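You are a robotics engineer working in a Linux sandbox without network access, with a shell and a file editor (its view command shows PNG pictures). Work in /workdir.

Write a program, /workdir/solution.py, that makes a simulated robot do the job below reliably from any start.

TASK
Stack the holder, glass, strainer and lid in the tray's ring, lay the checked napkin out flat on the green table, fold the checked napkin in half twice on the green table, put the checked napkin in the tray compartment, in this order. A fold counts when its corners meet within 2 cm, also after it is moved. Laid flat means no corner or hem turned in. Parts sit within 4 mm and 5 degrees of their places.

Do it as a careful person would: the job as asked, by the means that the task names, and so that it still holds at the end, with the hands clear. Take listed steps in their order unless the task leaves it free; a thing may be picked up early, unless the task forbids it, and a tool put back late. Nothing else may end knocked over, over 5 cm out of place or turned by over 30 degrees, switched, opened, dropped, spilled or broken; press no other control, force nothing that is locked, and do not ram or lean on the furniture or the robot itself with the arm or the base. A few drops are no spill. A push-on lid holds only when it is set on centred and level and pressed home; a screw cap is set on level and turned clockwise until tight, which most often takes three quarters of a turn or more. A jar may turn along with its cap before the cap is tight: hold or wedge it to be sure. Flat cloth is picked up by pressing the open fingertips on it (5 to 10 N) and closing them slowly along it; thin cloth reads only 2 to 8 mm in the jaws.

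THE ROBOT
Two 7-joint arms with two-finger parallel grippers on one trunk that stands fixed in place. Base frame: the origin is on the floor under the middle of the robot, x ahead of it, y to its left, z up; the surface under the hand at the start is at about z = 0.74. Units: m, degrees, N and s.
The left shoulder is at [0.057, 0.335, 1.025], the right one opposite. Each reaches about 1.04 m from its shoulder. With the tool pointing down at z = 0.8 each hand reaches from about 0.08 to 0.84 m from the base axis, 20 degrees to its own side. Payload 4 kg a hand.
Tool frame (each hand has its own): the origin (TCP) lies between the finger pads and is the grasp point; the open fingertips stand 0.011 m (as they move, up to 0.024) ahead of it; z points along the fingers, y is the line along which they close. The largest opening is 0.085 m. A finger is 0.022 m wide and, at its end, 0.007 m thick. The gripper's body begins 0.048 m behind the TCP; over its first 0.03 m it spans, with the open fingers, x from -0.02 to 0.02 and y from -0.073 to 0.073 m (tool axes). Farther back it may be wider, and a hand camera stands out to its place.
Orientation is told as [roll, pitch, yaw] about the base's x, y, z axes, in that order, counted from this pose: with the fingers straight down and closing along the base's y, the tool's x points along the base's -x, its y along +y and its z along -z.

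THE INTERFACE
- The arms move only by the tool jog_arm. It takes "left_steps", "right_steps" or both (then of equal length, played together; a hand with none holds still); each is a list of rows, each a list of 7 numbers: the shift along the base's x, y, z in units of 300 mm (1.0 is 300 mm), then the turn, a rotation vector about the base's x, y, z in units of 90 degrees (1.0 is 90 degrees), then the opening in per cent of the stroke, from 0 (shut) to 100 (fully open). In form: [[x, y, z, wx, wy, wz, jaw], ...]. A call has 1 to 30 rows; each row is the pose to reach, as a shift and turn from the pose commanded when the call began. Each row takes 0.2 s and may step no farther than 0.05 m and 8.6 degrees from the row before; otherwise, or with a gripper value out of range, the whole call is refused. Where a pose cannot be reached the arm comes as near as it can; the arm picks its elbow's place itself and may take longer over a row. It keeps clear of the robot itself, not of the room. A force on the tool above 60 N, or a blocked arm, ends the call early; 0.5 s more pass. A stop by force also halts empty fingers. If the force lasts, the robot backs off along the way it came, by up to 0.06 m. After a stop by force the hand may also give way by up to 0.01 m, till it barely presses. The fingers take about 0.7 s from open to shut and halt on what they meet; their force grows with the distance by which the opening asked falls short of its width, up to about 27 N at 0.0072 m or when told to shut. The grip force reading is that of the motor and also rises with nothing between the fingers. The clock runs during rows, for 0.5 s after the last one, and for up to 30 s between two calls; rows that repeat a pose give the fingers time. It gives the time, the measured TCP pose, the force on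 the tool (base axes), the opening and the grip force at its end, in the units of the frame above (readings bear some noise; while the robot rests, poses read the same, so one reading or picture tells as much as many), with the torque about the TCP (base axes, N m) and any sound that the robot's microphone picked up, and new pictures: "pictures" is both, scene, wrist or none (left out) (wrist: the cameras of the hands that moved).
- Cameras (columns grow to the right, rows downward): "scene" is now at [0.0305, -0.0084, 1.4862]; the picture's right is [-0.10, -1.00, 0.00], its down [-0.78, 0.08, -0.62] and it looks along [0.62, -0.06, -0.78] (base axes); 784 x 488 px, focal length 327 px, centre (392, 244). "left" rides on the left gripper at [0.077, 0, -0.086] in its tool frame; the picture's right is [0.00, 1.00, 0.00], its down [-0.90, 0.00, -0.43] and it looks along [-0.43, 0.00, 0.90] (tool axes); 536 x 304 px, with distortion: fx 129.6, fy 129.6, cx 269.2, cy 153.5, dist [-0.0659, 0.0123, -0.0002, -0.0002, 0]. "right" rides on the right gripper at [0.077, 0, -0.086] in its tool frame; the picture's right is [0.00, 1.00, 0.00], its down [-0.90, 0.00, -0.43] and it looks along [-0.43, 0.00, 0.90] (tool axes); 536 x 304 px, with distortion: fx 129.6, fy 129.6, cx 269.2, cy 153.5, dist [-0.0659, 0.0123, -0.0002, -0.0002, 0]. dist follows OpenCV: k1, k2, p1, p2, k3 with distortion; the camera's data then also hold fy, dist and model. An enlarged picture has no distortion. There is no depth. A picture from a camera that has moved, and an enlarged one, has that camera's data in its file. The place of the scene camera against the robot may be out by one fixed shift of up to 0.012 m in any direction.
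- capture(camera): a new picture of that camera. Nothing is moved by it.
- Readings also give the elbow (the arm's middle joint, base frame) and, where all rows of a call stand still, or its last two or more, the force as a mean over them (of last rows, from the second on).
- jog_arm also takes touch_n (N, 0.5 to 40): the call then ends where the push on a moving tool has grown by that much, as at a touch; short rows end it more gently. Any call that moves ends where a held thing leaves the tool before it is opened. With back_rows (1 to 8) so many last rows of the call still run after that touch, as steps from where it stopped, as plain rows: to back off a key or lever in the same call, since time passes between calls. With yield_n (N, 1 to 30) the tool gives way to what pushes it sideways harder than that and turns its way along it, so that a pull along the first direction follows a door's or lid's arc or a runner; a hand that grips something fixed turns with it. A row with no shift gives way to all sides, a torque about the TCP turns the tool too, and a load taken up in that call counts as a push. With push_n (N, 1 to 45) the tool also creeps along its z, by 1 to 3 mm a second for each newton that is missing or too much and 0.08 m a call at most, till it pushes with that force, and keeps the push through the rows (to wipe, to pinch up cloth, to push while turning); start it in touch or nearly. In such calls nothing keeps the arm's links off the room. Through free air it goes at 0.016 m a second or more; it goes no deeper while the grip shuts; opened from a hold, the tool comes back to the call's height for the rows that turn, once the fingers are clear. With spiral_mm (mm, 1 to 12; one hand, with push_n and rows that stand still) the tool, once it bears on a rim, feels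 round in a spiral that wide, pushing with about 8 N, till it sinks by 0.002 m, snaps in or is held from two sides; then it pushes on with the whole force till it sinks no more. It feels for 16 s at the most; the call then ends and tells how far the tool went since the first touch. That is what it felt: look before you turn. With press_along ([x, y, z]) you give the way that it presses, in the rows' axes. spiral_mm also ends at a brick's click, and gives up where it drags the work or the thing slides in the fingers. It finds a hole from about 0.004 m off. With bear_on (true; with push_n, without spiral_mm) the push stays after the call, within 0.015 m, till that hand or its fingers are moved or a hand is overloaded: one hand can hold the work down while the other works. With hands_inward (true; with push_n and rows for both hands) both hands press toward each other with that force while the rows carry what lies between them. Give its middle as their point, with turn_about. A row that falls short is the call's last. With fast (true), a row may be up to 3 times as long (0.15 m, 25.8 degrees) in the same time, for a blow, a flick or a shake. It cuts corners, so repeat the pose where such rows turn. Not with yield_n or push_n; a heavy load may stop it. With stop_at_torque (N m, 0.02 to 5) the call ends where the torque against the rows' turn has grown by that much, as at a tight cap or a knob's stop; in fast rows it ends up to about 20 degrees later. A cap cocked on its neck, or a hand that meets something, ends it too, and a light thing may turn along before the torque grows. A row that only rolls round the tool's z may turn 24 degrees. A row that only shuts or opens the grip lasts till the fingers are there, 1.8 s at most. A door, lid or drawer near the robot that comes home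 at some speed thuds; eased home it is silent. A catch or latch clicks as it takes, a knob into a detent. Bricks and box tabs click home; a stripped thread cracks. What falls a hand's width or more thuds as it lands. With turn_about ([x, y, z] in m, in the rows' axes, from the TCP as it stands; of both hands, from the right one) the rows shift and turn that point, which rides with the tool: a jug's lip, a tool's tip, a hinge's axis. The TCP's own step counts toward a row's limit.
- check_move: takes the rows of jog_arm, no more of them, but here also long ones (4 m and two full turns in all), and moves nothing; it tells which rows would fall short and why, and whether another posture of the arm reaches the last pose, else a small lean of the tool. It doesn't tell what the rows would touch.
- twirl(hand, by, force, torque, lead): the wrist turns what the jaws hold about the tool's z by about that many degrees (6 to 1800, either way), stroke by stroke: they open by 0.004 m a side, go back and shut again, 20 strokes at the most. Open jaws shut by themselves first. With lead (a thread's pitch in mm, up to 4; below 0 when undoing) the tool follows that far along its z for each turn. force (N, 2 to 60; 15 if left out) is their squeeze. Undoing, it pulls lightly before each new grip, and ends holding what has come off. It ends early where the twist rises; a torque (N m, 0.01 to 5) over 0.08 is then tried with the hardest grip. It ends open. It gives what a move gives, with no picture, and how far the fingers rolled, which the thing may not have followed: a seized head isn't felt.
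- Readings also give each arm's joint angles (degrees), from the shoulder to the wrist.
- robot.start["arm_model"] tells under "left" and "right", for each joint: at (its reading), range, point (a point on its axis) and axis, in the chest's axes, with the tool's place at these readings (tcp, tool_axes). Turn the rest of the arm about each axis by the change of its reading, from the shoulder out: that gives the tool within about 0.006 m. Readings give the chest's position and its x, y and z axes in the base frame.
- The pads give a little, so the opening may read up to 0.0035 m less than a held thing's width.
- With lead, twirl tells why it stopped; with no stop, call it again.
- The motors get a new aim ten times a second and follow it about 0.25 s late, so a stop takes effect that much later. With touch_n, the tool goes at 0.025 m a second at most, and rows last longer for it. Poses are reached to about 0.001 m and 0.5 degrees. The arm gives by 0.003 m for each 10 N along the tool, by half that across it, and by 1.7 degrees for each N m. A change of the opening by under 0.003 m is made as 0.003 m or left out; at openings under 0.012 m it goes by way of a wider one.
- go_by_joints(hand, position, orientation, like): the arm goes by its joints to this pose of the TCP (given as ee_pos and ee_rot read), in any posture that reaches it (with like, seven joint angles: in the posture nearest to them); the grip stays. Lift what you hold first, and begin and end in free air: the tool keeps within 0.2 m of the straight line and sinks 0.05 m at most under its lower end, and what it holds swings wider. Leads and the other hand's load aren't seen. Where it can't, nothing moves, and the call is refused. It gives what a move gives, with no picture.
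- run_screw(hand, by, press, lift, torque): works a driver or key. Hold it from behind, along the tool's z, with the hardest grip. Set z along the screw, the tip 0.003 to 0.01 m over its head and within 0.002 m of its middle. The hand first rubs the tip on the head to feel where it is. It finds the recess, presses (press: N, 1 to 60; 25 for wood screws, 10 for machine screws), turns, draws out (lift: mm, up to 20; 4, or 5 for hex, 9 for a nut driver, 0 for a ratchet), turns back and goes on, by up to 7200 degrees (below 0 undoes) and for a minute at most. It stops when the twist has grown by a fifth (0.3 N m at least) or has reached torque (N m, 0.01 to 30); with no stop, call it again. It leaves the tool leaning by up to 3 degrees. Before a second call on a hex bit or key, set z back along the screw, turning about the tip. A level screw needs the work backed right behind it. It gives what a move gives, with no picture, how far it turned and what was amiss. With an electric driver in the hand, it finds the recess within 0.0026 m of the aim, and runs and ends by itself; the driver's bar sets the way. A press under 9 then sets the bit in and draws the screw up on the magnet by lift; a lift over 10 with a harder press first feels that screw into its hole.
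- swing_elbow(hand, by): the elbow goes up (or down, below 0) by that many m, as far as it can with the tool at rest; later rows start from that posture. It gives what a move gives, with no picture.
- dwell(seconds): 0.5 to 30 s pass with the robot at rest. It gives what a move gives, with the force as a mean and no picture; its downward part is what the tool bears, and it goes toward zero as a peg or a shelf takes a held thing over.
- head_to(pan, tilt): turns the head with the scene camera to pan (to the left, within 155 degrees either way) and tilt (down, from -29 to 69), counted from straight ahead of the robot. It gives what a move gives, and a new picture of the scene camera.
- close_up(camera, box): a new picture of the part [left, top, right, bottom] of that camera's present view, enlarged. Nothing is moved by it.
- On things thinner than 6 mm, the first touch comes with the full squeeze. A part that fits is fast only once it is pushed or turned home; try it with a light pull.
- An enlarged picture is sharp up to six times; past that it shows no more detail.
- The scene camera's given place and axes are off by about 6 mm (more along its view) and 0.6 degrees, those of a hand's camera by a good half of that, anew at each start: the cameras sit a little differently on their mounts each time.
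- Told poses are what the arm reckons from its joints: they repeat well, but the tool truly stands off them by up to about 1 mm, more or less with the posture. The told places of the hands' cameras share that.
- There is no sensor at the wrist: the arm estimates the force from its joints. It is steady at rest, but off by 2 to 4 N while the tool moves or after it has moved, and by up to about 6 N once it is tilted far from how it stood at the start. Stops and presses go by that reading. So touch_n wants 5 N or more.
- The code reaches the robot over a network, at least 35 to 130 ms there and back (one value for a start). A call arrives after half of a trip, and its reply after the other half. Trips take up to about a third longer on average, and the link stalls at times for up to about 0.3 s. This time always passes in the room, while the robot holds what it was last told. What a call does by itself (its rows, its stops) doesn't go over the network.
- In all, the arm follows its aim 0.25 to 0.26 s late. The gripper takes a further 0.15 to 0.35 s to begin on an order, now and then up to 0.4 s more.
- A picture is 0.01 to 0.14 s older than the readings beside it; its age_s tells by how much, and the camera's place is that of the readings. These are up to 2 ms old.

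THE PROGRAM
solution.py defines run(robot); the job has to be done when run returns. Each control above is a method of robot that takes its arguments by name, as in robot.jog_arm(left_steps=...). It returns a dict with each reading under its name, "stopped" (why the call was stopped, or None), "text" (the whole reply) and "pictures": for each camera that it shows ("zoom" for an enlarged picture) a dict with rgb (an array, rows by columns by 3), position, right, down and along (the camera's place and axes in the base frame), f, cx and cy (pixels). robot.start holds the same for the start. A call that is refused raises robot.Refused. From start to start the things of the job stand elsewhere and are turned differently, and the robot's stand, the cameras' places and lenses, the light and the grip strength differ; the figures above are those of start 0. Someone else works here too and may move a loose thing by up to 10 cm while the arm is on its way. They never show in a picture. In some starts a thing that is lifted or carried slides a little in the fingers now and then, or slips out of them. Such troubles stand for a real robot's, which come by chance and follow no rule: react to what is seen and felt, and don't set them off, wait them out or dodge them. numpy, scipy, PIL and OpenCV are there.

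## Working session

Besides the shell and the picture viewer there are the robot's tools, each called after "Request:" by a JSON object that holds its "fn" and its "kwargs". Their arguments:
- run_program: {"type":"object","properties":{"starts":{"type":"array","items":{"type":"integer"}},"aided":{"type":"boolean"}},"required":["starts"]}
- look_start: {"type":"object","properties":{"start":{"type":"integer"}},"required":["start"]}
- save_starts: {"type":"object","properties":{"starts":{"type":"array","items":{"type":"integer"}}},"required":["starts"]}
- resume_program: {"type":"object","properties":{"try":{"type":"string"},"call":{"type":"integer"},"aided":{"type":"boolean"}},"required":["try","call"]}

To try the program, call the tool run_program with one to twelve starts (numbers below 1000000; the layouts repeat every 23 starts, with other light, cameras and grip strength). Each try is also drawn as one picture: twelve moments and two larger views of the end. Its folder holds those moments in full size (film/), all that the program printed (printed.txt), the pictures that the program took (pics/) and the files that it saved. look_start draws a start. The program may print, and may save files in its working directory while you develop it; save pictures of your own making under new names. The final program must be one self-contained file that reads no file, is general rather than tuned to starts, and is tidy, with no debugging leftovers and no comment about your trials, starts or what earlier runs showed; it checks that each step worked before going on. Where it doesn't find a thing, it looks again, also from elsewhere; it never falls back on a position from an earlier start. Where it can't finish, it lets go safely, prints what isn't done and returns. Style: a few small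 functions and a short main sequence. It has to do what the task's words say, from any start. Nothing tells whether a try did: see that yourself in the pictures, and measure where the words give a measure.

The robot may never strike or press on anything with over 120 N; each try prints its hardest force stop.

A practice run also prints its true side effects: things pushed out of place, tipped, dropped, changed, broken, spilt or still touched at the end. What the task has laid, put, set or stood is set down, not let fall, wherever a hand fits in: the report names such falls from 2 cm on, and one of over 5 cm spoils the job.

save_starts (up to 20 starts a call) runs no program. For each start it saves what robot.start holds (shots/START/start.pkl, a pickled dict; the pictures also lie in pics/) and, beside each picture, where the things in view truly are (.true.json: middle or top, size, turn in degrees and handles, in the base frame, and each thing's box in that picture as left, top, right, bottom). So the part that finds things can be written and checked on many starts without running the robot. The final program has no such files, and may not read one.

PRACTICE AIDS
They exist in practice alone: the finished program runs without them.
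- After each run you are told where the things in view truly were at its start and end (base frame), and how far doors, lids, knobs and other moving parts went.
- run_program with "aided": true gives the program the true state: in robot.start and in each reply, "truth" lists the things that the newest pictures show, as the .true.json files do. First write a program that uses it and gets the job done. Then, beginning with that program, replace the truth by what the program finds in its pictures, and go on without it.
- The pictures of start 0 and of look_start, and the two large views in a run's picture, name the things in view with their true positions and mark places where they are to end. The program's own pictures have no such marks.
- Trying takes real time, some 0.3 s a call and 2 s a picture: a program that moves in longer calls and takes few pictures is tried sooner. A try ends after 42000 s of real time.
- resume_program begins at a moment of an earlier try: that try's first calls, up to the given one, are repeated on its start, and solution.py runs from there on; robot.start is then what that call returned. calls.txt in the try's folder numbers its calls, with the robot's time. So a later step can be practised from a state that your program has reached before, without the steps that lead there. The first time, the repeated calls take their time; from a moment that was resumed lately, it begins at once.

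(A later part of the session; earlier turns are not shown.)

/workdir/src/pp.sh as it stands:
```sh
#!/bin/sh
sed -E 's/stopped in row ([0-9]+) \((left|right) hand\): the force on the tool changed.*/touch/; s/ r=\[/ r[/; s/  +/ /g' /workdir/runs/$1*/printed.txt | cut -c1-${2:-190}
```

```bash
cd /workdir/src; cat stack.py; cat parts.py
```

```text
# ---------------------------------------------------------------- stacking

CRUISE = 0.90
RING_PLACE = np.array([0.11, 0, 0.006])
LIKELY, SURE = 0.2, 0.26


def hand_points(position, axes, width):
    """Points on the outside of the gripper and its camera."""
    tip, half = fingertips(width), width / 2
    slices = [(0.011, half + 0.007, tip), (0.011, half + 0.012, tip - 0.018), (0.012, half + 0.024, tip - 0.036),
              (0.02, half + 0.031, -0.048), (0.02, 0.073, -0.078), (0.04, 0.06, -0.11), (0.045, 0.045, -0.16)]
    points = [(i * x, j * y, z) for x, y, z in slices for i in (-1, 0, 1) for j in (-1, 1)]
    points += [(i * 0.011, j * half, tip) for i in (-1, 1) for j in (-1, 1)]
    points += [(i * 0.02, j, -0.048) for i in (-1, 0, 1) for j in (-0.02, 0, 0.02)]
    points += [(i * x, j, z) for i in (-1, 1) for x, z in ((0.06, -0.07), (0.095, -0.085)) for j in (-0.022, 0.022)]
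    return position + np.array(points) @ axes.T


def clearance(position, axes, width, things):
    points = hand_points(position, axes, width)
    return min([thing.gap(points) for thing in things] + [points[:, 2].min() - TABLE + 0.005])


def opening(shape):
    return min(STROKE, shape.width + 0.024)


def grip_at(part, axes):
    """Where the TCP has to be to hold the part."""
    return part.foot + part.axis * part.shape.grip - axes[:, 2] * (fingertips(part.shape.width) - part.shape.depth)


def carried(part, foot, spin):
    """The turn that stands the part upright and then spins it, and the part standing on foot after that."""
    rotation = turn(UP, spin) @ align(part.axis, UP)
    return rotation, Sighting(part.shape, foot, UP, handle=None if part.handle is None else rotation @ part.handle)


def plan_placing(part, axes, seat, things, tray):
    """The least awkward spin with which the hand can stand the part on seat, and its cost."""
    best = np.inf, None
    for spin in np.arange(0, 360, 10) + bearing("left", seat) - 180 - yaw_of(align(part.axis, UP) @ axes):
        rotation, placed = carried(part, seat, spin)
        position, there = grip_at(placed, rotation @ axes), rotation @ axes
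        cost = 0.3 * abs(twist("left", position, there))
        if placed.handle is not None:
            outward = placed.handle @ towards(tray[2])
            cost += 200 * max(0, outward - 0.8, -0.4 - outward)
        if cost < best[0] and reachable("left", position + 0.06 * UP, there):
            cost += 6000 * max(0, 0.008 - clearance(position, there, part.shape.width + 0.012, things))
            best = min(best, (cost, spin), key=lambda option: option[0])
    return best


def plan_grip(part, seat, others, stack, tray, now):
    """Tool axes with which the part can be both taken and placed."""
    options = []
    for pitch in (15, 20, 25, 30, 40, 50, 55, -15, -30, -45, -55):
        for yaw in np.arange(0, 360, 10) + yaw_of(align(part.axis, UP) @ now):
            axes = align(UP, part.axis) @ tool(yaw, pitch)
            position, lean = grip_at(part, axes), angle(axes[:, 2], -UP)
            if lean < 50 and reachable("left", position, axes) and reachable("left", above(position, axes), axes):
                change = np.degrees(Rotation.from_matrix(axes @ now.T).magnitude())
                cost = abs(pitch) + 0.5 * max(0, lean - 20) + 0.05 * abs(twist("left", position, axes)) + 0.15 * change
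                options.append((cost, position, axes))
    best = np.inf, None
    for cost, position, axes in sorted(options, key=lambda option: option[0]):
        if cost > best[0]:
            break
        path = [position - back * axes[:, 2] for back in (0, 0.025, 0.05)]
        room = min(clearance(p, axes, opening(part.shape), others) for p in path)
        room = min([room] + [part.handle_gap(hand_points(p, axes, part.shape.width)) + 0.004 for p in path])
        cost += 6000 * max(0, 0.014 - room) + (np.inf if room < 0.002 else 0)
        if cost < best[0]:
            best = min(best, (cost + plan_placing(part, axes, seat, stack, tray)[0], axes), key=lambda option: option[0])
    if best[1] is None:
        raise Trouble(f"there is no way to take hold of the {part.shape.name}")
    return best[1]


def above(position, axes):
    """The point at cruising height from which the fingers come in along their own line."""
    return position - axes[:, 2] * max(0.05, (CRUISE - position[2]) / -axes[2, 2])


def near_line(point, a, b, distance=0.11):
    point, a, b = level(point), level(a), level(b)
    t = np.clip((point - a) @ (b - a) / ((b - a) @ (b - a) + 1e-9), 0, 1)
    return norm(a + t * (b - a) - point) < distance


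class Stacker:
    """Builds the stack with the left hand."""

    def __init__(self, arms, eyes, tray):
        self.arms, self.eyes, self.tray = arms, eyes, tray
        self.stack, self.loose = [], {}

    def seat(self, shape):
        return level(self.stack[0].foot + self.stack[-1].foot) / 2 + UP * (FLOOR + shape.seat)

    def rise(self):
        position, axes = self.arms.pose("left")
        height = max([CRUISE] + [part.top[2] + 0.05 for part in self.stack])
        if position[2] < height - 0.003:
            back = position - 0.03 * axes[:, 2]
            self.arms.go({"left": [(back,), (level(back) + UP * max(height, back[2]),)]})

    def find_ring(self):
        """Looks closely at either end of the tray for the ring, which is the bottom of the stack."""
        for end in (0, 180, 0):
            tray = self.tray + [0, 0, end]
            place = on_tray(tray, RING_PLACE)
            axes = tool(bearing("left", place) - 180, 15)
            self.rise()
            self.arms.travel({"left": (place - 0.09 * axes[:, 2], axes)})
            views = [self.eyes.look("left", place, 0.075)]
            ring = measure(Sighting(RING, place, UP), views, np.diag([0.003, 0.003, 0.0001]), 0.002 * np.eye(3)[:2])
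            if ring.score > 0.45:
                self.eyes.shift_scene(level(ring.foot - place))
                self.tray, self.stack = tray + level(ring.foot - place), [ring]
                return
        raise Trouble("the tray's ring is not to be seen")

    def others(self, shape):
        return [part for other, part in self.loose.items() if other is not shape] + self.stack

    def look_around(self, around, half):
        """Notes the loose parts that show near this point and are not known yet."""
        views = self.eyes.both(around, half)
        for shape in PARTS[len(self.stack) - 1:][::-1]:
            if shape not in self.loose:
                part = spot(shape, views, around, 1.7 * half, None, self.others(shape))
                if part.score > (LIKELY if shape is GLASS else SURE):
                    self.loose[shape] = part

    def find(self, shape):
        """Looks beside the tray, then farther round and over it, until the part is seen."""
        for offset in [(0.02, 0.23), (0, 0.4), (0.18, 0.23), (-0.12, 0.23), (0.02, 0), (0, -0.23)]:
            if shape in self.loose:
                break
            around = np.array([self.tray[0] + offset[0], self.tray[1] + offset[1], TABLE + 0.04])
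            self.rise()
            self.arms.travel({"left": aloft("left", around + 0.03 * towards(-270), tool(-270), 0.96)})
            self.look_around(around, 0.17)
        if shape not in self.loose:
            raise Trouble(f"the {shape.name} is not to be seen")
        return self.loose[shape]

    def approach(self, shape):
        """Brings the open fingers right over the part, looking until it is where it was thought to be."""
        checked = False
        for _ in range(12):
            part = self.find(shape)
            here, now = self.arms.pose("left")
            axes = plan_grip(part, self.seat(shape), self.others(shape), self.stack, self.tray, now)
            position = grip_at(part, axes)
            ready = position - axes[:, 2] * (shape.height - shape.grip + shape.depth + 0.022)
            change = np.degrees(Rotation.from_matrix(axes @ now.T).magnitude())
            if checked and norm(here - ready) < 0.008 and change < 6:
                return part, ready, position, axes
            if norm(np.cross(here - ready, axes[:, 2])) > 0.03 or change > 25:
                self.rise()
                ready = above(position, axes)
            self.arms.travel({"left": (ready, axes)}, jaw=100 * opening(shape) / STROKE)
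            self.loose[shape] = spot(shape, self.eyes.both(part.middle), part.middle, 0.06, part, self.stack)
            checked = self.loose[shape].score > SURE
            if not checked:
                self.loose.clear()
        raise Trouble(f"the {shape.name} does not stay where it is seen")

    def holds(self, shape):
        return abs(self.arms.width("left") - shape.width + 0.0007) < 0.003

    def pick(self, shape):
        """Takes the part; gives it as it was seen, or None after a miss."""
        part, ready, position, axes = self.approach(shape)
        self.arms.move("left", ready, axes)
        if not self.arms.move("left", position, axes, touch_n=8):
            self.arms.move("left", jaw=0)
            if self.holds(shape):
                return part
        self.release(shape)
        return None

    def place(self, part):
        """Carries the held part to the stack and stands it on its seat; if that fails, back to where it was."""
        arms, shape, seat = self.arms, part.shape, self.seat(part.shape)
        position, axes = arms.pose("left")
        over = level(seat) + UP * (self.stack[-1].top[2] + 0.018)
        tops = [other.top[2] + 0.02 for other in self.others(shape) if near_line(other.middle, part.foot, over)]
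        height = max([over[2], part.foot[2] + 0.035, *tops])
        spin = plan_placing(part, axes, seat, self.stack, self.tray)[1]
        if spin is None:
            return
        rotation, placed = carried(part, over, spin)
        lifted = position + UP * (height - part.foot[2] - shape.lowest(part.axis))
        goal = over + rotation @ (position - part.foot)
        arms.move("left", lifted)
        arms.travel({"left": (goal + UP * (height - over[2]), rotation @ axes)})
        if height > over[2] + 0.004:
            arms.move("left", goal, rotation @ axes)
        if not any(self.line_up(placed) and self.lower(placed) for _ in range(3)):
            arms.move("left", goal + UP * (height - over[2]))
            arms.travel({"left": (lifted, axes)})
            arms.move("left", position - 0.01 * UP, step=0.004, touch_n=6)

    def line_up(self, placed):
        """Looks how the part sits in the fingers and brings it upright to where it should be; tells if that worked."""
        shape, over = placed.shape, placed.foot
        for doubt in (1, 1, 2, 1):
            if self.arms.width("left") < shape.width - 0.012:
                raise Slipped(f"the {shape.name} has slipped out")
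            position, axes = self.arms.pose("left")
            shift = doubt * np.array([0.006 * axes[:, 0], 0.0015 * axes[:, 1], 0.006 * axes[:, 2]])
            swivel = doubt * np.array([0.03 * axes[:, 0], 0.17 * axes[:, 1]])
            part = measure(placed, self.eyes.both(placed.middle), shift, swivel)
            if part.score > 0.23:
                rotation = align(part.axis, UP) if angle(part.axis, UP) > 2 else np.eye(3)
                pivot = part.foot + part.axis * shape.height * 0.75
                self.arms.move("left", over + UP * shape.height * 0.75 + rotation @ (position - pivot), rotation @ axes)
                if norm(level(part.foot - over)) < 0.003 and angle(part.axis, UP) < 3:
                    return True
        return False

    def lower(self, part):
        """Lowers the part until it touches, feeling for the ring if need be; tells whether it got home."""
        position = self.arms.pose("left")[0]
        home = position + UP * (FLOOR + part.shape.seat - part.foot[2])
        self.arms.move("left", position - 0.008 * UP)
        self.arms.move("left", home - 0.008 * UP, step=0.003, touch_n=6)
        if part.shape is HOLDER and 0.004 < self.arms.pose("left")[0][2] - home[2] < 0.012:
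            self.arms.go({"left": [()] * 3}, push_n=8, press_along=[0, 0, -1], spiral_mm=3)
        if self.arms.pose("left")[0][2] - home[2] < 0.0045:
            return True
        self.arms.move("left", position)
        return False

    def release(self, shape):
        self.arms.move("left", jaw=100 * min(STROKE, shape.width + 0.018) / STROKE)
        position, axes = self.arms.pose("left")
        self.arms.move("left", position - axes[:, 2] * (shape.height - shape.grip + shape.depth + 0.045))

    def seated(self, shape):
        """Looks for the part that was let go, and counts it to the stack if it sits right."""
        meant = Sighting(shape, self.seat(shape), UP)
        self.loose.pop(shape, None)
        below = level(self.arms.pose("left")[0]) + UP * (TABLE + 0.04)
        if norm(level(below - meant.foot)) < 0.1:
            part = measure(meant, self.eyes.both(meant.middle), 0.003 * np.eye(3), 0.04 * np.eye(3)[:2])
            aside, high = norm(level(part.middle - meant.middle)), abs(part.middle[2] - meant.middle[2])
            if part.score > 0.33 and aside < 0.003 and high < 0.003 and angle(part.axis, UP) < 6.5:
                self.stack.append(Sighting(shape, part.middle - UP * shape.height / 2, UP, part.score, part.handle))
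                return True
            if part.score > 0.33:
                self.loose[shape] = part
                return False
        self.rise()
        self.look_around(below, 0.14)
        return False

    def add(self, shape):
        for _ in range(6):
            try:
                part = self.pick(shape)
                if part is None:
                    continue
                self.place(part)
            except Slipped:
                pass
            self.release(shape)
            if self.seated(shape):
                return
        raise Trouble(f"the {shape.name} is not on the stack")

    def build(self):
        self.find_ring()
        for shape in PARTS:
            self.add(shape)
        self.rise()

    def check(self):
        """Looks once more whether the lid is on top of the stack."""
        lid = self.stack[-1]
        seen = measure(lid, [self.eyes.look("scene", lid.middle, 0.1)], np.diag([0.003, 0.003, 0.001]), 0.05 * np.eye(3)[:2])
        if seen.score < SURE or norm(seen.top - lid.top) > 0.006:
            raise Trouble("the stack does not stand as it was built")


# ---------------------------------------------------------------- seeing the round parts

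BOARD = TABLE + 0.012
FLOOR = TABLE + 0.006
RIM, BELT, WALL, TINT = range(4)


class Shape:
    """A round part. Circles are (radius, height over its foot) in mm.

    Rims show all round from above, belts on the camera's side and inner circles on the far side.
    The wall runs straight between two circles.
    Along the circle cue it shows its colour: a range of (redness, blueness, brightness).
    """

    def __init__(self, name, hull, rims, cue, colour, belts=(), inner=(), wall=None, **facts):
        self.name, self.hull, self.cue, self.colour = name, np.array(hull) / 1000, cue[1] / 1000, np.float32(colour)
        self.radius, self.height = self.hull.max(0)
        self.__dict__.update(facts)
        marks = [(r, h, a, RIM) for r, h in rims for a in range(0, 360, 10)]
        marks += [(r, h, a, RIM) for r, h in inner for a in range(100, 261, 10)]
        marks += [(r, h, a, BELT) for r, h in belts for a in range(-70, 71, 10)]
        marks += [(r, h, a, WALL) for r, h in (np.linspace(*wall, 7) if wall else ()) for a in (-88, 88)]
        marks += [(*cue, a, TINT) for a in range(0, 360, 20)]
        r, h, a, self.kind = np.array(marks, float).T
        cos, sin, wall = np.cos(np.radians(a)), np.sin(np.radians(a)), self.kind == WALL
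        self.marks = np.float32([r * cos / 1000, r * sin / 1000, h / 1000, np.ones_like(r)]).T
        self.tangents = np.float32([-sin * ~wall, cos * ~wall, wall, 0 * r]).T

    def lowest(self, axes):
        """Height of the lowest point over the middle of the foot, for these axes."""
        slant = np.sqrt(np.maximum(0, 1 - axes[..., 2:] ** 2))
        return (self.hull[:, 1] * axes[..., 2:] - self.hull[:, 0] * slant).min(-1)

    def tint(self, view):
        """How well each pixel has this part's colour, from 0 to 1."""
        values = np.dstack([redness(view.image), blueness(view.image), np.log(view.image[..., 1])])
        return np.clip(np.minimum(values - self.colour[:, 0], self.colour[:, 1] - values).min(2) / 0.06 + 0.5, 0, 1)


RING = Shape("ring", [(38, 0), (38, 6)], [(33.5, 6), (38, 6)], (36, 6), [(0.35, 0.8), (-0.6, -0.1), (-9, 9)])
HOLDER = Shape("holder", [(33, 0), (32, 48.5)], [(32.2, 47.8), (29.4, 47)], (14, 42), [(0.17, 0.45), (-0.17, 0.1), (-0.9, 0.15)],
               belts=[(33, 0.7), (33.3, 4.3), (32, 10.6)], inner=[(29.2, 13.5), (26.7, 13.5)], wall=[(31.5, 13), (31.5, 44)],
               width=0.065, grip=0.035, depth=0.013, seat=0.0)
GLASS = Shape("glass", [(25, 0), (30.8, 85)], [(30.8, 84), (30.5, 78), (29.8, 64.2), (29.5, 58.7)], (29.6, 61.5),
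              [(0.7, 9), (-0.25, 0.3), (-9, 9)], wall=[(26, 10), (30, 76)],
              width=0.062, grip=0.080, depth=0.014, seat=0.0125)
STRAINER = Shape("strainer", [(19, 0), (32.5, 52), (29.3, 62)], [(29, 61.7), (25.8, 61.8)], (10, 30), [(0.05, 0.34), (-1.0, -0.3), (-9, 9)],
                 belts=[(32.2, 51.4), (29, 52.8), (19.7, 0.5)], inner=[(23.9, 52), (25.8, 53.2), (20.7, 23.5)],
                 width=0.065, grip=0.051, depth=0.009, seat=0.047)
LID = Shape("lid", [(23, 0), (29.3, 9), (7.8, 28)], [(29.3, 9), (7.8, 26.7)], (20, 12), [(-9, 0.15), (0.38, 9), (-9, 9)],
            belts=[(7.3, 14)], width=0.016, grip=0.024, depth=0.006, seat=0.1025)
PARTS = (HOLDER, GLASS, STRAINER, LID)
HANDLE = np.array([(34, 46), (42, 53), (49, 55), (56, 46), (55, 38), (46, 20), (34, 19)]) / 1000


class Sighting:
    """A part where it was seen."""

    def __init__(self, shape, foot, axis, score=1.0, handle=None):
        self.shape, self.foot, self.axis, self.score, self.handle = shape, foot, axis, score, handle
        self.top = foot + axis * shape.height
        self.middle = foot + axis * shape.height / 2

    def handle_gap(self, points):
        if self.handle is None:
            return 1.0
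        return norm(points[:, None] - handle_points(self.foot, self.axis, self.handle)[::2]).min() - 0.003

    def gap(self, points):
        """Distance from the nearest of these points to the part."""
        along = (points - self.middle) @ self.axis
        aside = norm(points - self.middle - along[:, None] * self.axis) - self.shape.radius
        return min(np.maximum(np.abs(along) - self.shape.height / 2, aside).min(), self.handle_gap(points))


def edge_field(view, near):
    """Which way the edges run at each pixel, as a doubled angle."""
    scale = view.scale(near)
    image = cv2.GaussianBlur(np.log(view.image), (0, 0), max(0.3, 0.0003 * scale))
    gx, gy = (cv2.Sobel(image, -1, *d) * np.float32(scale / 8000) for d in ((1, 0), (0, 1)))
    xx, yy, xy = (gx * gx).sum(2), (gy * gy).sum(2), (gx * gy).sum(2)
    return np.dstack([yy - xx, -2 * xy]) / ((xx + yy + 0.004) ** 0.8)[..., None]


def along_edges(found, tx, ty):
    return (found[..., 0] * (tx * tx - ty * ty) + found[..., 1] * 2 * tx * ty) / (tx * tx + ty * ty + 1e-9)


def agreement(shape, view, field, feet, axes):
    """How well the shape's edges and colour match the picture, for many poses at once."""
    foot, axis = np.float32((feet - view.position) @ view.axes), np.float32(axes @ view.axes)
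    aside = (foot * axis).sum(1, keepdims=True) * axis - foot
    frame = np.stack([unit(aside), np.cross(axis, unit(aside)), axis, foot], 1).astype(np.float32)
    p, t = shape.marks @ frame, shape.tangents @ frame
    flat = p[..., :2] / p[..., 2:]
    found = np.nan_to_num(view.sample(view.middle + view.f * flat, field))
    match = along_edges(found, t[..., 0] - flat[..., 0] * t[..., 2], t[..., 1] - flat[..., 1] * t[..., 2])
    hidden = (norm(aside) < shape.radius + 0.015)[:, None] & (shape.kind != RIM)
    edges = np.where(hidden, 0.4 * match[:, shape.kind == RIM].mean(1, keepdims=True), match)
    return 0.8 * edges[:, shape.kind != TINT].mean(1) + 0.2 * found[:, shape.kind == TINT, 2].mean(1)


def refine(shape, views, feet, axes, cost, shift=np.eye(3), swivel=np.eye(3)):
    """Searches on from the given poses for the best match less cost. Rows of shift and swivel scale its steps."""
    random = np.random.default_rng(0)
    middle, near = shape.height * 0.75, feet.mean(0)
    sharp = [np.dstack([edge_field(view, near), shape.tint(view)]) for view in views]
    for blur, keep, rounds in ((0.002, 400, 3), (0.001, 100, 5), (0.0005, 20, 6)):
        fields = [cv2.GaussianBlur(field, (0, 0), blur * view.scale(near)) for view, field in zip(views, sharp)]
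        for k in range(rounds):
            score = np.concatenate([np.mean([agreement(shape, view, field, feet[i:i + 2000], axes[i:i + 2000])
                                             for view, field in zip(views, fields)], 0) for i in range(0, len(feet), 2000)])
            best = np.argsort(cost(feet, axes) - score)[:keep]
            part = Sighting(shape, feet[best[0]], axes[best[0]], score[best[0]])
            parents = np.resize(best, 2000)
            stride = blur * 0.7 ** k * (np.arange(2000) >= len(best))[:, None]
            centres = feet[parents] + middle * axes[parents] + stride * random.normal(size=(2000, len(shift))) @ shift
            spin = stride / shape.radius * random.normal(size=(2000, len(swivel))) @ swivel
            axes = unit(axes[parents] + np.cross(spin, axes[parents]))
            feet = centres - middle * axes
    if shape is HOLDER:
        part.handle = handle_way(views, part.foot, part.axis)
    return part


def handle_points(foot, axis, way):
    line = np.vstack([np.linspace(a, b, 4, endpoint=False) for a, b in zip(HANDLE, HANDLE[1:])])
    return foot + line @ np.array([way, axis])


def handle_way(views, foot, axis):
    """The direction in which the holder's handle stands off."""
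    ways = np.array([align(UP, axis) @ towards(a) for a in range(0, 360, 3)])
    points = np.array([handle_points(foot, axis, way) for way in ways])
    score = 0
    for view in views:
        pixels, normals = view.across(points, unit(np.gradient(points, axis=1)))
        field = cv2.GaussianBlur(edge_field(view, foot), (0, 0), 0.002 * view.scale(foot))
        score = score + along_edges(np.nan_to_num(view.sample(pixels, field)), normals[..., 1], -normals[..., 0]).mean(1)
    return ways[score.argmax()]


def scattered(part, shift, swivel, count=6000):
    """Poses about that of part. Rows of shift (m) and swivel (rad) give the scatter."""
    random = np.random.default_rng(1)
    axes = unit(part.axis + np.cross(random.normal(size=(count, len(swivel))) @ swivel, part.axis))
    return part.foot + part.shape.height * 0.75 * (part.axis - axes) + random.normal(size=(count, 3)) @ shift, axes


def measure(part, views, shift, swivel):
    """Where a part is that is expected at a pose, give or take the rows of shift (m) and swivel (rad)."""
    def cost(feet, axes):
        moved = feet - part.foot + part.shape.height * 0.75 * (axes - part.axis)
        return 0.005 * (norm(moved @ np.linalg.pinv(shift)) ** 2 + norm(np.cross(part.axis, axes) @ np.linalg.pinv(swivel)) ** 2)

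    steps = [rows / np.maximum(norm(rows)[:, None], full) for rows, full in ((shift, 0.002), (swivel, 0.05))]
    return refine(part.shape, views, *scattered(part, shift, swivel), cost, *steps)


def colour_spots(shape, view, region, count):
    """The pixels about which most of the part's colour shows, among those over the region (a grid of points)."""
    pixels = view.project(region + UP * shape.cue)
    amount = cv2.GaussianBlur(shape.tint(view), (0, 0), 0.8 * shape.radius * view.scale(region.mean((0, 1))))
    amount = np.nan_to_num(view.sample(pixels, amount))
    peaks = (amount >= cv2.dilate(amount, np.ones((7, 7)))) & (amount > 0.01)
    return pixels[peaks][np.argsort(-amount[peaks])[:count]]


def resting_poses(shape, view, pixel, reach=0.018):
    """Poses in which the part stands, leans or lies with its colour near this pixel."""
    axes = np.array([turn(towards(way), tilt) @ UP for tilt in (0, 8, 16, 24, 32, 87)
                     for way in np.linspace(0, 360, max(1, int(48 * np.sin(np.radians(tilt)))), endpoint=False)])
    heights, axes = np.append(TABLE - shape.lowest(axes), [FLOOR, BOARD]), np.vstack([axes, UP, UP])
    feet = view.onto(pixel, (heights + shape.cue * axes[:, 2])[:, None]) - shape.cue * axes
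    shifts = plan_grid(0.003, 0, (-reach, -reach), (reach, reach)).reshape(-1, 3)
    shifts = shifts[norm(shifts) <= reach]
    return (feet[:, None] + shifts).reshape(-1, 3), np.repeat(axes, len(shifts), 0)


def spot(shape, views, around, half, last=None, others=()):
    """The best match for a part at rest within half (m) of around, or where it was last; clear of the others."""
    region = plan_grid(0.005, TABLE, around[:2] - half, around[:2] + half)
    poses = [resting_poses(shape, view, pixel) for view in views for pixel in colour_spots(shape, view, region, 2 if last else 3)]
    poses += [scattered(last, 0.004 * np.eye(3), 0.15 * np.eye(3))] if last else []
    if not poses:
        return Sighting(shape, around, UP, 0.0)
    others = [other for other in others if not last or norm(level(other.middle - last.middle)) > 0.04]
    highest = max(BOARD, last.foot[2] + shape.lowest(last.axis)) if last else BOARD

    def cost(feet, axes):
        low, middles = feet[:, 2] + shape.lowest(axes), feet + axes * shape.height / 2
        crowded = sum(norm(level(middles - other.middle)) < 0.04 for other in others)
        return 10 * np.maximum(0, np.maximum(TABLE - low, low - highest) - 0.001) + 0.3 * np.minimum(norm(level(axes)), 0.07) + crowded

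    return refine(shape, views, *map(np.vstack, zip(*poses)), cost)
```

```bash
cd /workdir/src; ls ../runs | tail -22; ./pp.sh 035_start70 260 | tail -42; echo ------; ./pp.sh 036 260
```

```text
030_start46
030_start47
031_start48
031_start62
031_start69
032_start0
032_start1
032_start10
032_start11
032_start2
032_start3
032_start4
032_start5
032_start6
032_start7
032_start8
032_start9
033_start71
034_start71
035_start70
036_start70
037_start70
32.9 tray [0.5297 0.1951 0.133 ] {'scene': [6.5, -3.6, 2.8, -6.2, -3.9, 4.4], 'left': [6.3, -2.1, 1.1, 5.6, 1.5, 7.0], 'right': [-3.1, -2.5, -0.5, 2.8, 2.5, -1.5]} [0.53, 0.195, 0.75]
38.6 measure ring mid [0.6397 0.1954 0.749 ] tilt 0.0 sc 0.73 off [-0.1 0.1 -0. ] | true ([0.53, 0.195, 0.75], 0, -90.0)
front 0.3220000000000002 left 0.07675925837901225
44.0 look true [[0.485, 0.031, 0.741], [0.366, -0.135, 0.741], [0.649, -0.214, 0.741], [0.757, -0.072, 0.741]] sides [204. 294. 178. 291.] diag [295. 396.] top 0.779 open 0.57
 seen share 0.567 err [[2, -1], [2, -2], [10, -17], [-1, 0]] checks [6.99, 10.63, 6.01, 10.24] sharp [8.4, 9.8, 4.6, 9.0]
58.3 look true [[0.35, 0.039, 0.741], [0.342, -0.276, 0.741], [0.644, -0.227, 0.741], [0.662, 0.037, 0.741]] sides [315. 306. 265. 312.] diag [396. 448.] top 0.756 open 0.95
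 seen share 0.948 err [[1, -4], [2, -2], [16, -15], [-2, 0]] checks [10.6, 10.66, 9.83, 10.55] sharp [7.8, 9.7, 5.9, 8.8]
70.2 look true [[0.351, 0.039, 0.741], [0.342, -0.276, 0.741], [0.653, -0.247, 0.741], [0.648, 0.027, 0.741]] sides [315. 312. 274. 297.] diag [416. 431.] top 0.761 open 0.9
 seen share 0.917 err [[-1, -4], [2, -2], [1, -2], [-3, 0]] checks [10.6, 10.7, 9.62, 10.5] sharp [7.8, 9.6, 8.7, 8.5]
80.9 look true [[0.364, 0.032, 0.741], [0.355, -0.277, 0.742], [0.672, -0.277, 0.741], [0.677, 0.036, 0.741]] sides [309. 317. 313. 313.] diag [436. 449.] top 0.744 open 0.97
 seen share 0.980 err [[0, -2], [3, -1], [1, -3], [-1, 1]] checks [10.59, 10.61, 10.78, 10.57] sharp [8.4, 9.2, 9.7, 8.9]
80.9 == lay_flat done; real 304
84.4 sight -0.25902009463949827 shift [[1.2, 0.8], [-2.6, 0.7]] ends [[0.5201, 0.0311], [0.508, -0.2825]]
90.1 pinch True [(0.0019, 20.2, 8.6), (0.0019, 29.9, 8.1)] drift [1.4, 2.5]
90.1 pinched true [[0.384, 0.039, 0.741], [0.371, -0.279, 0.741], [0.654, -0.284, 0.741], [0.66, 0.032, 0.741]] sides [318. 283. 316. 276.] diag [421. 425.] top 0.758 open 0.89
 along [[-138.0, -138.0, 145.0, 138.0], [-139.0, -140.0, 143.0, 137.0]]
93.0 hang true [[0.527, 0.032, 0.77], [0.505, -0.276, 0.77], [0.51, -0.27, 0.764], [0.527, 0.031, 0.766]] sides [309. 10. 301. 4.] diag [303. 308.] top 0.921 open 0.09
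106.8 look true [[0.344, -0.264, 0.742], [0.661, -0.265, 0.742], [0.658, -0.261, 0.741], [0.343, -0.265, 0.741]] sides [317. 5. 315. 2.] diag [314. 318.] top 0.755 open 0.51
 seen [[0.353, -0.114], [0.345, -0.266], [0.663, -0.265], [0.669, -0.114]] share 0.492 err checks [5.23, 10.71, 5.21, 10.77] sharp [7.4, 9.0, 9.4, 11.1]
106.8 == fold_once done; real 497
111.8 sight -0.20748524858658512 shift [[1.0, 1.8], [-3.1, -0.2]] ends [[0.5048, -0.111], [0.5011, -0.2702]]
 stagger [4. 5.8]
120.5 pinch False [(0.0251, 0.0, 0.4), (0.0258, 0.0, 1.0)] drift [-0.8, -0.6]
120.5 pinched true [[0.352, -0.263, 0.741], [0.642, -0.272, 0.742], [0.64, -0.267, 0.741], [0.349, -0.26, 0.741]] sides [290. 5. 291. 4.] diag [288. 293.] top 0.76 open 0.47
 along [[-148.0, 142.0, 140.0, -151.0], [-149.0, 142.0, 139.0, -152.0]]
126.0 look true [[0.352, -0.263, 0.741], [0.642, -0.272, 0.742], [0.64, -0.267, 0.741], [0.349, -0.26, 0.741]] sides [290. 5. 291. 4.] diag [288. 293.] top 0.76 open 0.47
 seen [[0.365, -0.112], [0.355, -0.264], [0.645, -0.273], [0.659, -0.117]] share 0.460 err checks [5.19, 9.6, 5.3, 9.69] sharp [7.2, 6.6, 9.4, 10.8]
131.1 sight -0.20748524858658512 shift [[4.3, 2.6], [-3.1, 3.1]] ends [[0.5267, -0.1105], [0.5166, -0.2657]]
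 stagger [1.4 4.7]
137.0 STOP stopped in row 2 (left hand): the held thing left the tool; the commanded pose is now the measured one
137.0 ! stopped in row 2 (left hand): the held thing left the tool; the commanded pose is now the measured one
TROUBLE what the hand held has slipped out
real 689.7012119293213
------
left 0.0023 30.3 [2.7, -0.6, 9.3]
right 0.003 6.0 [0.4, 1.5, 9.4]
front 0.323 left 0.07675925837901225
119.9 pinched true [[0.363, -0.269, 0.741], [0.644, -0.265, 0.742], [0.642, -0.259, 0.741], [0.359, -0.266, 0.741]] sides [281. 6. 283. 5.] diag [279. 285.] top 0.763 open 0.46
[-0.1394 0.1416 0.1396 -0.1434]
122.7 hang true [[0.493, -0.276, 0.772], [0.507, -0.272, 0.774], [0.511, -0.25, 0.766], [0.502, -0.267, 0.763]] sides [15. 24. 19. 16.] diag [32. 13.] top 0.93 open 0.06
122.7 hang left p=[0.5034, -0.113, 0.9327] r[0.2, 13.7, 88.3] F=[0.7, -2.9, -0.1] w=0.0023 g=30.0
122.7 hang right p=[0.5, -0.2626, 0.9357] r[0.2, -11.9, 88.3] F=[2.1, 2.9, 0.9] w=0.0027 g=5.9
134.1 look true [[0.615, -0.27, 0.741], [0.626, -0.266, 0.742], [0.63, -0.25, 0.744], [0.632, -0.262, 0.741]] sides [12. 17. 13. 19.] diag [25. 7.] top 0.757 open 0.27
 seen [[0.478, -0.115], [0.482, -0.277], [0.632, -0.264], [0.641, -0.113]] share 0.251 err checks [5.53, 5.14, 5.17, 5.49] sharp [9.1, 9.4, 7.9, 10.2]
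134.1 == fold_again done; real 223
144.8 pinch True [(0.011, 30.0, 10.4), (0.0046, 29.7, 9.3)] drift [20.4, 22.1]
144.8 pinched true [[0.62, -0.273, 0.741], [0.631, -0.268, 0.742], [0.635, -0.252, 0.743], [0.637, -0.265, 0.741]] sides [12. 17. 13. 19.] diag [26. 7.] top 0.76 open 0.23
 along [[116.0, 128.0, 132.0, 134.0], [115.0, 126.0, 130.0, 132.0]]
158.5 look true [[0.553, 0.121, 0.747], [0.546, 0.123, 0.749], [0.556, 0.147, 0.75], [0.558, 0.126, 0.747]] sides [ 8. 26. 21. 7.] diag [26. 13.] top 0.761 open 0.27
 seen [[0.389, 0.27], [0.394, 0.118], [0.549, 0.12], [0.545, 0.287]] share 0.258 err checks [5.26, 5.36, 5.67, 5.29] sharp [8.6, 7.0, 7.4, 8.8]
158.5 == put_away done; real 533
real 533.0616598129272
```

```bash
cd /workdir/src; ./pp.sh 030_start46 260 | tail -32; echo ------; ./pp.sh 030_start47 260 | tail -22; echo -----; ./pp.sh 028 260; ./pp.sh 029 260
```

```text
73.1 pinched true [[0.43, -0.164, 0.741], [0.422, -0.483, 0.747], [0.706, -0.486, 0.741], [0.707, -0.166, 0.741]] sides [319. 284. 320. 277.] diag [424. 426.] top 0.756 open 0.9
 along [[-140.0, -141.0, 143.0, 137.0], [-140.0, -142.0, 142.0, 137.0]] aim [np.float64(2.0), np.float64(2.1)]
 SHORT [ 0.5686 -0.1812 0.9387]
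swung t=75.3 left p=[0.5669, -0.1799, 0.9334] r[-1.9, 14.0, 88.5] F=[-0.8, 0.7, 2.7] w=0.0023 g=5.4 
 SHORT [ 0.5636 -0.4768 0.939 ]
swung t=75.3 right p=[0.5622, -0.4757, 0.9324] r[0.1, -12.2, 89.0] F=[-0.9, -0.1, -0.6] w=0.002 g=10.8 
75.3 hang true [[0.575, -0.166, 0.768], [0.552, -0.48, 0.764], [0.554, -0.479, 0.764], [0.576, -0.167, 0.767]] sides [315. 2. 313. 2.] diag [314. 314.] top 0.922 open 0.08
 NEAR stack right 0.037 t=80.2
87.8 fold1 true [[0.393, -0.317, 0.742], [0.713, -0.319, 0.745], [0.712, -0.317, 0.741], [0.393, -0.318, 0.741]] sides [320. 5. 319. 1.] diag [319. 320.] top 0.756 open 0.51
 seen sides [152. 323. 147. 313.] area 0.501 err [[9, 152], [0, 0], [3, -1], [3, 143]] checks [5.24, 10.81, 5.21, 10.35] sharp [7.9, 9.2, 9.8, 6.5]
ends (array([ 0.5571, -0.1665, 0.741 ]), array([ 0.5527, -0.3259, 0.741 ])) [ 0.9996 -0.0275 0. ]
pinched t=96.3 left p=[0.5584, -0.1707, 0.7666] r[-0.2, 13.9, 88.6] F=[-0.1, -0.1, 9.0] w=0.0032 g=5.5 
pinched t=96.3 right p=[0.5558, -0.3177, 0.7674] r[0.1, -12.1, 88.6] F=[-1.3, -0.6, 9.0] w=0.0043 g=19.1 
96.3 pinched true [[0.412, -0.316, 0.741], [0.698, -0.319, 0.742], [0.697, -0.316, 0.741], [0.412, -0.318, 0.741]] sides [286. 3. 285. 2.] diag [285. 286.] top 0.767 open 0.46
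 along [[-142.0, 144.0, 142.0, -142.0], [-144.0, 142.0, 141.0, -144.0]] aim [np.float64(1.5), np.float64(2.8)]
 SHORT [ 0.5592 -0.1692 0.9388]
swung t=98.4 left p=[0.5577, -0.1682, 0.9327] r[0.3, 13.8, 88.7] F=[0.5, -1.1, 4.0] w=0.0032 g=5.7 
 SHORT [ 0.5551 -0.3191 0.939 ]
swung t=98.4 right p=[0.5523, -0.3184, 0.9334] r[0.6, -12.2, 88.0] F=[-1.5, -0.1, -0.2] w=0.004 g=17.9 
98.4 hang true [[0.54, -0.316, 0.766], [0.549, -0.318, 0.77], [0.552, -0.308, 0.764], [0.54, -0.318, 0.763]] sides [10. 12. 16. 4.] diag [15. 11.] top 0.927 open 0.05
108.8 fold2 true [[0.601, -0.318, 0.741], [0.61, -0.32, 0.748], [0.611, -0.312, 0.744], [0.608, -0.321, 0.741]] sides [12. 9. 10. 8.] diag [12. 7.] top 0.774 open 0.26
 seen sides [162. 153. 149. 145.] area 0.247 err [[-139, 152], [-140, -11], [6, -2], [-4, 138]] checks [5.75, 5.2, 5.46, 4.51] sharp [9.0, 9.5, 10.0, 5.7]
pinched t=118.5 left p=[0.483, -0.1842, 0.768] r[0.0, 15.9, 89.5] F=[-0.9, -0.4, 13.0] w=0.0065 g=8.4 
pinched t=118.5 right p=[0.4838, -0.3117, 0.7681] r[0.3, -9.9, 89.7] F=[-6.1, 0.7, 13.2] w=0.0072 g=17.5 
118.5 pinched true [[0.605, -0.322, 0.741], [0.62, -0.312, 0.745], [0.616, -0.315, 0.743], [0.613, -0.324, 0.741]] sides [18. 5. 10. 8.] diag [13. 14.] top 0.769 open 0.23
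 SHORT [ 0.5633 -0.1841 0.9635]
swung t=121.5 left p=[0.5634, -0.1824, 0.9572] r[-0.3, 16.8, 89.9] F=[1.3, 0.3, 3.4] w=0.0043 g=3.5 
 SHORT [ 0.5631 -0.312 0.9641]
swung t=121.5 right p=[0.562, -0.3129, 0.9572] r[-0.1, -10.3, 89.8] F=[0.1, -0.6, 0.0] w=0.0036 g=30.0 
121.5 hang true [[0.555, -0.322, 0.788], [0.565, -0.319, 0.792], [0.566, -0.31, 0.787], [0.556, -0.323, 0.785]] sides [11. 10. 17. 3.] diag [16. 12.] top 0.947 open 0.07
132.9 end true [[0.59, -0.084, 0.747], [0.596, -0.08, 0.752], [0.6, -0.073, 0.75], [0.597, -0.083, 0.747]] sides [ 9. 8. 11. 7.] diag [15. 6.] top 0.766 open 0.26
real 1287.4671804904938
------
 along [[-136.0, -140.0, 134.0, 137.0], [-133.0, -138.0, 136.0, 140.0]] aim [np.float64(2.8), np.float64(0.4)]
 SHORT [0.519 0.0181 0.939 ]
swung t=71.0 left p=[0.5168, 0.0191, 0.9326] r[0.4, 11.8, 88.0] F=[-1.0, -1.7, -1.0] w=0.002 g=37.9 
71.0 hang true [[0.521, 0.034, 0.77], [0.499, -0.281, 0.766], [0.499, -0.281, 0.775], [0.519, 0.029, 0.764]] sides [316. 9. 311. 8.] diag [316. 311.] top 0.919 open 0.1
84.1 fold1 true [[0.347, -0.112, 0.741], [0.664, -0.117, 0.745], [0.669, -0.101, 0.742], [0.35, -0.117, 0.741]] sides [317. 17. 319. 6.] diag [322. 314.] top 0.76 open 0.49
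 seen sides [156. 317. 145. 327.] area 0.486 err [[9, 151], [-2, 0], [1, -3], [13, 125]] checks [5.42, 10.68, 5.12, 11.27] sharp [8.6, 8.0, 11.2, 12.0]
ends (array([0.5108, 0.0345, 0.741 ]), array([ 0.5035, -0.1201, 0.741 ])) [ 0.9989 -0.0473 0. ]
pinched t=93.2 left p=[0.5107, 0.0302, 0.7671] r[-0.2, 13.8, 87.2] F=[-1.0, 0.6, 8.7] w=0.0036 g=12.5 
pinched t=93.2 right p=[0.5055, -0.111, 0.7677] r[0.0, -11.9, 86.9] F=[-1.2, 2.0, 7.7] w=0.002 g=11.2 
93.2 pinched true [[0.366, -0.116, 0.741], [0.646, -0.121, 0.743], [0.664, -0.092, 0.741], [0.368, -0.117, 0.741]] sides [280. 34. 297. 2.] diag [299. 278.] top 0.764 open 0.45
 along [[-138.0, 142.0, 159.0, -136.0], [-139.0, 141.0, 157.0, -137.0]] aim [np.float64(0.1), np.float64(1.6)]
95.4 hang true [[0.502, -0.122, 0.771], [0.519, -0.119, 0.772], [0.521, -0.045, 0.741], [0.473, -0.051, 0.741]] sides [17. 80. 48. 82.] diag [85. 88.] top 0.928 open 0.08
105.0 fold2 true [[0.601, -0.128, 0.741], [0.612, -0.113, 0.744], [0.64, -0.017, 0.752], [0.61, -0.036, 0.741]] sides [ 19. 100. 37. 92.] diag [118. 77.] top 0.775 open 0.29
 seen sides [158. 149. 158. 171.] area 0.284 err [[-150, 73], [-138, 8], [0, -2], [-8, 59]] checks [5.38, 5.04, 5.53, 5.35] sharp [9.0, 9.5, 7.0, 7.3]
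pinched t=114.2 left p=[0.4819, 0.023, 0.7678] r[0.3, 16.1, 91.1] F=[-2.5, -0.8, 8.3] w=0.0039 g=14.4 
pinched t=114.2 right p=[0.4839, -0.1033, 0.769] r[0.3, -10.1, 90.8] F=[-4.6, 1.5, 11.5] w=0.0073 g=18.1 
114.2 pinched true [[0.6, -0.126, 0.741], [0.591, -0.114, 0.747], [0.64, -0.008, 0.753], [0.611, -0.026, 0.741]] sides [ 16. 117. 36. 101.] diag [125. 90.] top 0.773 open 0.26
 SHORT [ 0.5637 -0.102 0.9641]
swung t=117.4 right p=[0.5634, -0.1035, 0.9572] r[-0.1, -9.6, 90.7] F=[-0.2, 2.2, -0.4] w=0.0017 g=37.3 
117.4 hang true [[0.555, -0.097, 0.783], [0.58, -0.117, 0.814], [0.561, -0.013, 0.762], [0.531, -0.017, 0.766]] sides [ 45. 118. 31. 85.] diag [ 87. 121.] top 0.952 open 0.1
131.7 end true [[0.544, 0.129, 0.751], [0.523, 0.104, 0.749], [0.553, 0.235, 0.768], [0.541, 0.221, 0.747]] sides [ 33. 136. 28. 92.] diag [108. 118.] top 0.774 open 0.29
real 1209.168039560318
-----
89.6 fold1 true [[0.449, -0.266], [0.764, -0.27], [0.764, -0.262], [0.454, -0.27]] sides [315. 8. 310. 6.] diag [315. 310.] top 0.757 open 0.51
 seen sides [152. 317. 150. 317.] area 0.503 err [[7.0, 149.0], [-0.0, 0.0], [7.0, -3.0], [9.0, 139.0]]
[ 0.6106 -0.2715 0.741 ] [ 0.9998 -0.0196 0. ]
(array([ 0.6111, -0.1139, 0.741 ]), array([ 0.608 , -0.2734, 0.741 ]))
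hover t=94.8 left p=[0.6112, -0.1173, 0.8091] r[0.1, 13.9, 89.1] F=[0.9, 1.3, -0.9] w=0.0421 g=0.0 
hover t=94.8 right p=[0.6088, -0.2624, 0.8076] r[0.0, -11.9, 88.8] F=[-0.1, 0.6, -0.4] w=0.0421 g=0.0 
pinched t=99.8 left p=[0.6126, -0.1188, 0.7668] r[-0.2, 14.0, 89.1] F=[0.8, -0.1, 7.6] w=0.0032 g=6.5 
pinched t=99.8 right p=[0.6103, -0.2645, 0.7668] r[0.3, -12.0, 88.8] F=[2.7, -0.6, 7.8] w=0.0029 g=11.7 
99.8 pinched true [[0.469, -0.268, 0.741], [0.749, -0.271, 0.747], [0.749, -0.262, 0.747], [0.468, -0.267, 0.741]] sides [280. 9. 281. 1.] diag [280. 281.] top 0.768 open 0.45
 along [[-141.0, 139.0, 139.0, -142.0], [-141.0, 139.0, 139.0, -142.0]] aim [np.float64(1.7), np.float64(2.0)]
swung t=102.5 left p=[0.6109, -0.1153, 0.9313] r[-0.2, 14.3, 88.7] F=[0.9, 0.5, -0.5] w=0.0032 g=7.0 
swung t=102.5 right p=[0.6078, -0.2658, 0.9327] r[0.5, -12.0, 88.8] F=[1.2, 0.8, -0.5] w=0.0029 g=12.4 
102.5 hang true [[0.598, -0.267, 0.767], [0.614, -0.268, 0.765], [0.616, -0.256, 0.765], [0.598, -0.268, 0.762]] sides [16. 12. 22. 5.] diag [21. 16.] top 0.924 open 0.06
swung t=106.0 left p=[0.4841, -0.116, 0.7763] r[-25.8, 12.6, 83.6] F=[1.0, 0.9, -0.9] w=0.0032 g=6.4 
swung t=106.0 right p=[0.4832, -0.2666, 0.7753] r[-25.3, -10.6, 95.2] F=[1.7, 0.6, 1.3] w=0.0029 g=12.7 
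106.0 laid true [[0.626, -0.266, 0.741], [0.635, -0.269, 0.748], [0.635, -0.259, 0.748], [0.636, -0.264, 0.741]] sides [12. 10. 9. 10.] diag [13. 9.] top 0.769 open 0.26
111.4 fold2 true [[0.626, -0.267], [0.635, -0.269], [0.635, -0.259], [0.636, -0.264]] sides [12. 10. 9. 10.] diag [14. 9.] top 0.766 open 0.27
 seen sides [158. 153. 146. 161.] area 0.250 err [[-140.0, 151.0], [-138.0, -6.0], [5.0, -7.0], [12.0, 134.0]]
real 188.31311655044556
112.6 fold2 true [[0.626, -0.267], [0.635, -0.269], [0.635, -0.259], [0.636, -0.264]] sides [12. 10. 9. 10.] diag [14. 9.] top 0.766 open 0.27
 seen sides [158. 153. 146. 161.] area 0.250 err [[-140.0, 151.0], [-138.0, -6.0], [5.0, -7.0], [12.0, 134.0]]
hover t=116.7 left p=[0.4878, -0.131, 0.8097] r[-0.2, 16.1, 90.4] F=[0.0, 0.1, 0.1] w=0.0421 g=0.1 
hover t=116.7 right p=[0.4881, -0.2595, 0.8078] r[0.1, -10.2, 90.5] F=[1.3, 1.2, 0.2] w=0.0428 g=0.1 
pinched t=122.1 left p=[0.5097, -0.1312, 0.7683] r[-0.1, 15.8, 90.6] F=[-0.1, -0.1, 7.0] w=0.005 g=6.0 
pinched t=122.1 right p=[0.5108, -0.2591, 0.7677] r[0.0, -10.0, 90.6] F=[-2.4, 1.1, 9.5] w=0.0036 g=39.7 
122.1 pinched true [[0.637, -0.261, 0.741], [0.649, -0.26, 0.748], [0.648, -0.251, 0.748], [0.647, -0.258, 0.741]] sides [14. 9. 10. 10.] diag [16. 8.] top 0.768 open 0.23
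swung t=124.2 left p=[0.5885, -0.1272, 0.9571] r[0.3, 16.0, 90.7] F=[0.4, -0.2, -1.2] w=0.0029 g=40.0 
swung t=124.2 right p=[0.5899, -0.2588, 0.959] r[0.6, -10.0, 90.5] F=[0.2, 1.1, -0.1] w=0.0036 g=40.0 
124.2 hang true [[0.586, -0.27, 0.793], [0.597, -0.265, 0.793], [0.599, -0.255, 0.793], [0.586, -0.274, 0.792]] sides [12. 10. 23. 4.] diag [20. 14.] top 0.949 open 0.06
swung t=126.8 left p=[0.6723, 0.1107, 0.9435] r[0.0, 15.8, 90.0] F=[0.0, 0.9, -0.3] w=0.0029 g=40.0 
swung t=126.8 right p=[0.6733, -0.0195, 0.9444] r[-1.2, -10.6, 90.4] F=[0.6, -0.8, 0.3] w=0.0036 g=40.2 
126.8 over true [[0.661, -0.029, 0.778], [0.672, -0.024, 0.778], [0.675, -0.014, 0.778], [0.663, -0.034, 0.778]] sides [12. 10. 23. 5.] diag [21. 13.] top 0.935 open 0.08
swung t=129.3 left p=[0.4989, 0.1112, 0.7822] r[-20.7, 15.2, 84.7] F=[1.3, -0.5, -0.6] w=0.0029 g=40.3 
swung t=129.3 right p=[0.4996, -0.0201, 0.7831] r[-20.0, -9.6, 93.6] F=[0.9, 1.8, 0.6] w=0.0036 g=39.9 
129.3 laid true [[0.648, -0.029, 0.747], [0.65, -0.026, 0.754], [0.65, -0.013, 0.754], [0.648, -0.031, 0.748]] sides [ 8. 13. 19. 2.] diag [18. 8.] top 0.774 open 0.25
136.5 end true [[0.648, -0.029, 0.747], [0.65, -0.026, 0.753], [0.65, -0.013, 0.753], [0.648, -0.031, 0.748]] sides [ 7. 13. 19. 2.] diag [17. 7.] top 0.765 open 0.26
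real 312.63562083244324
```

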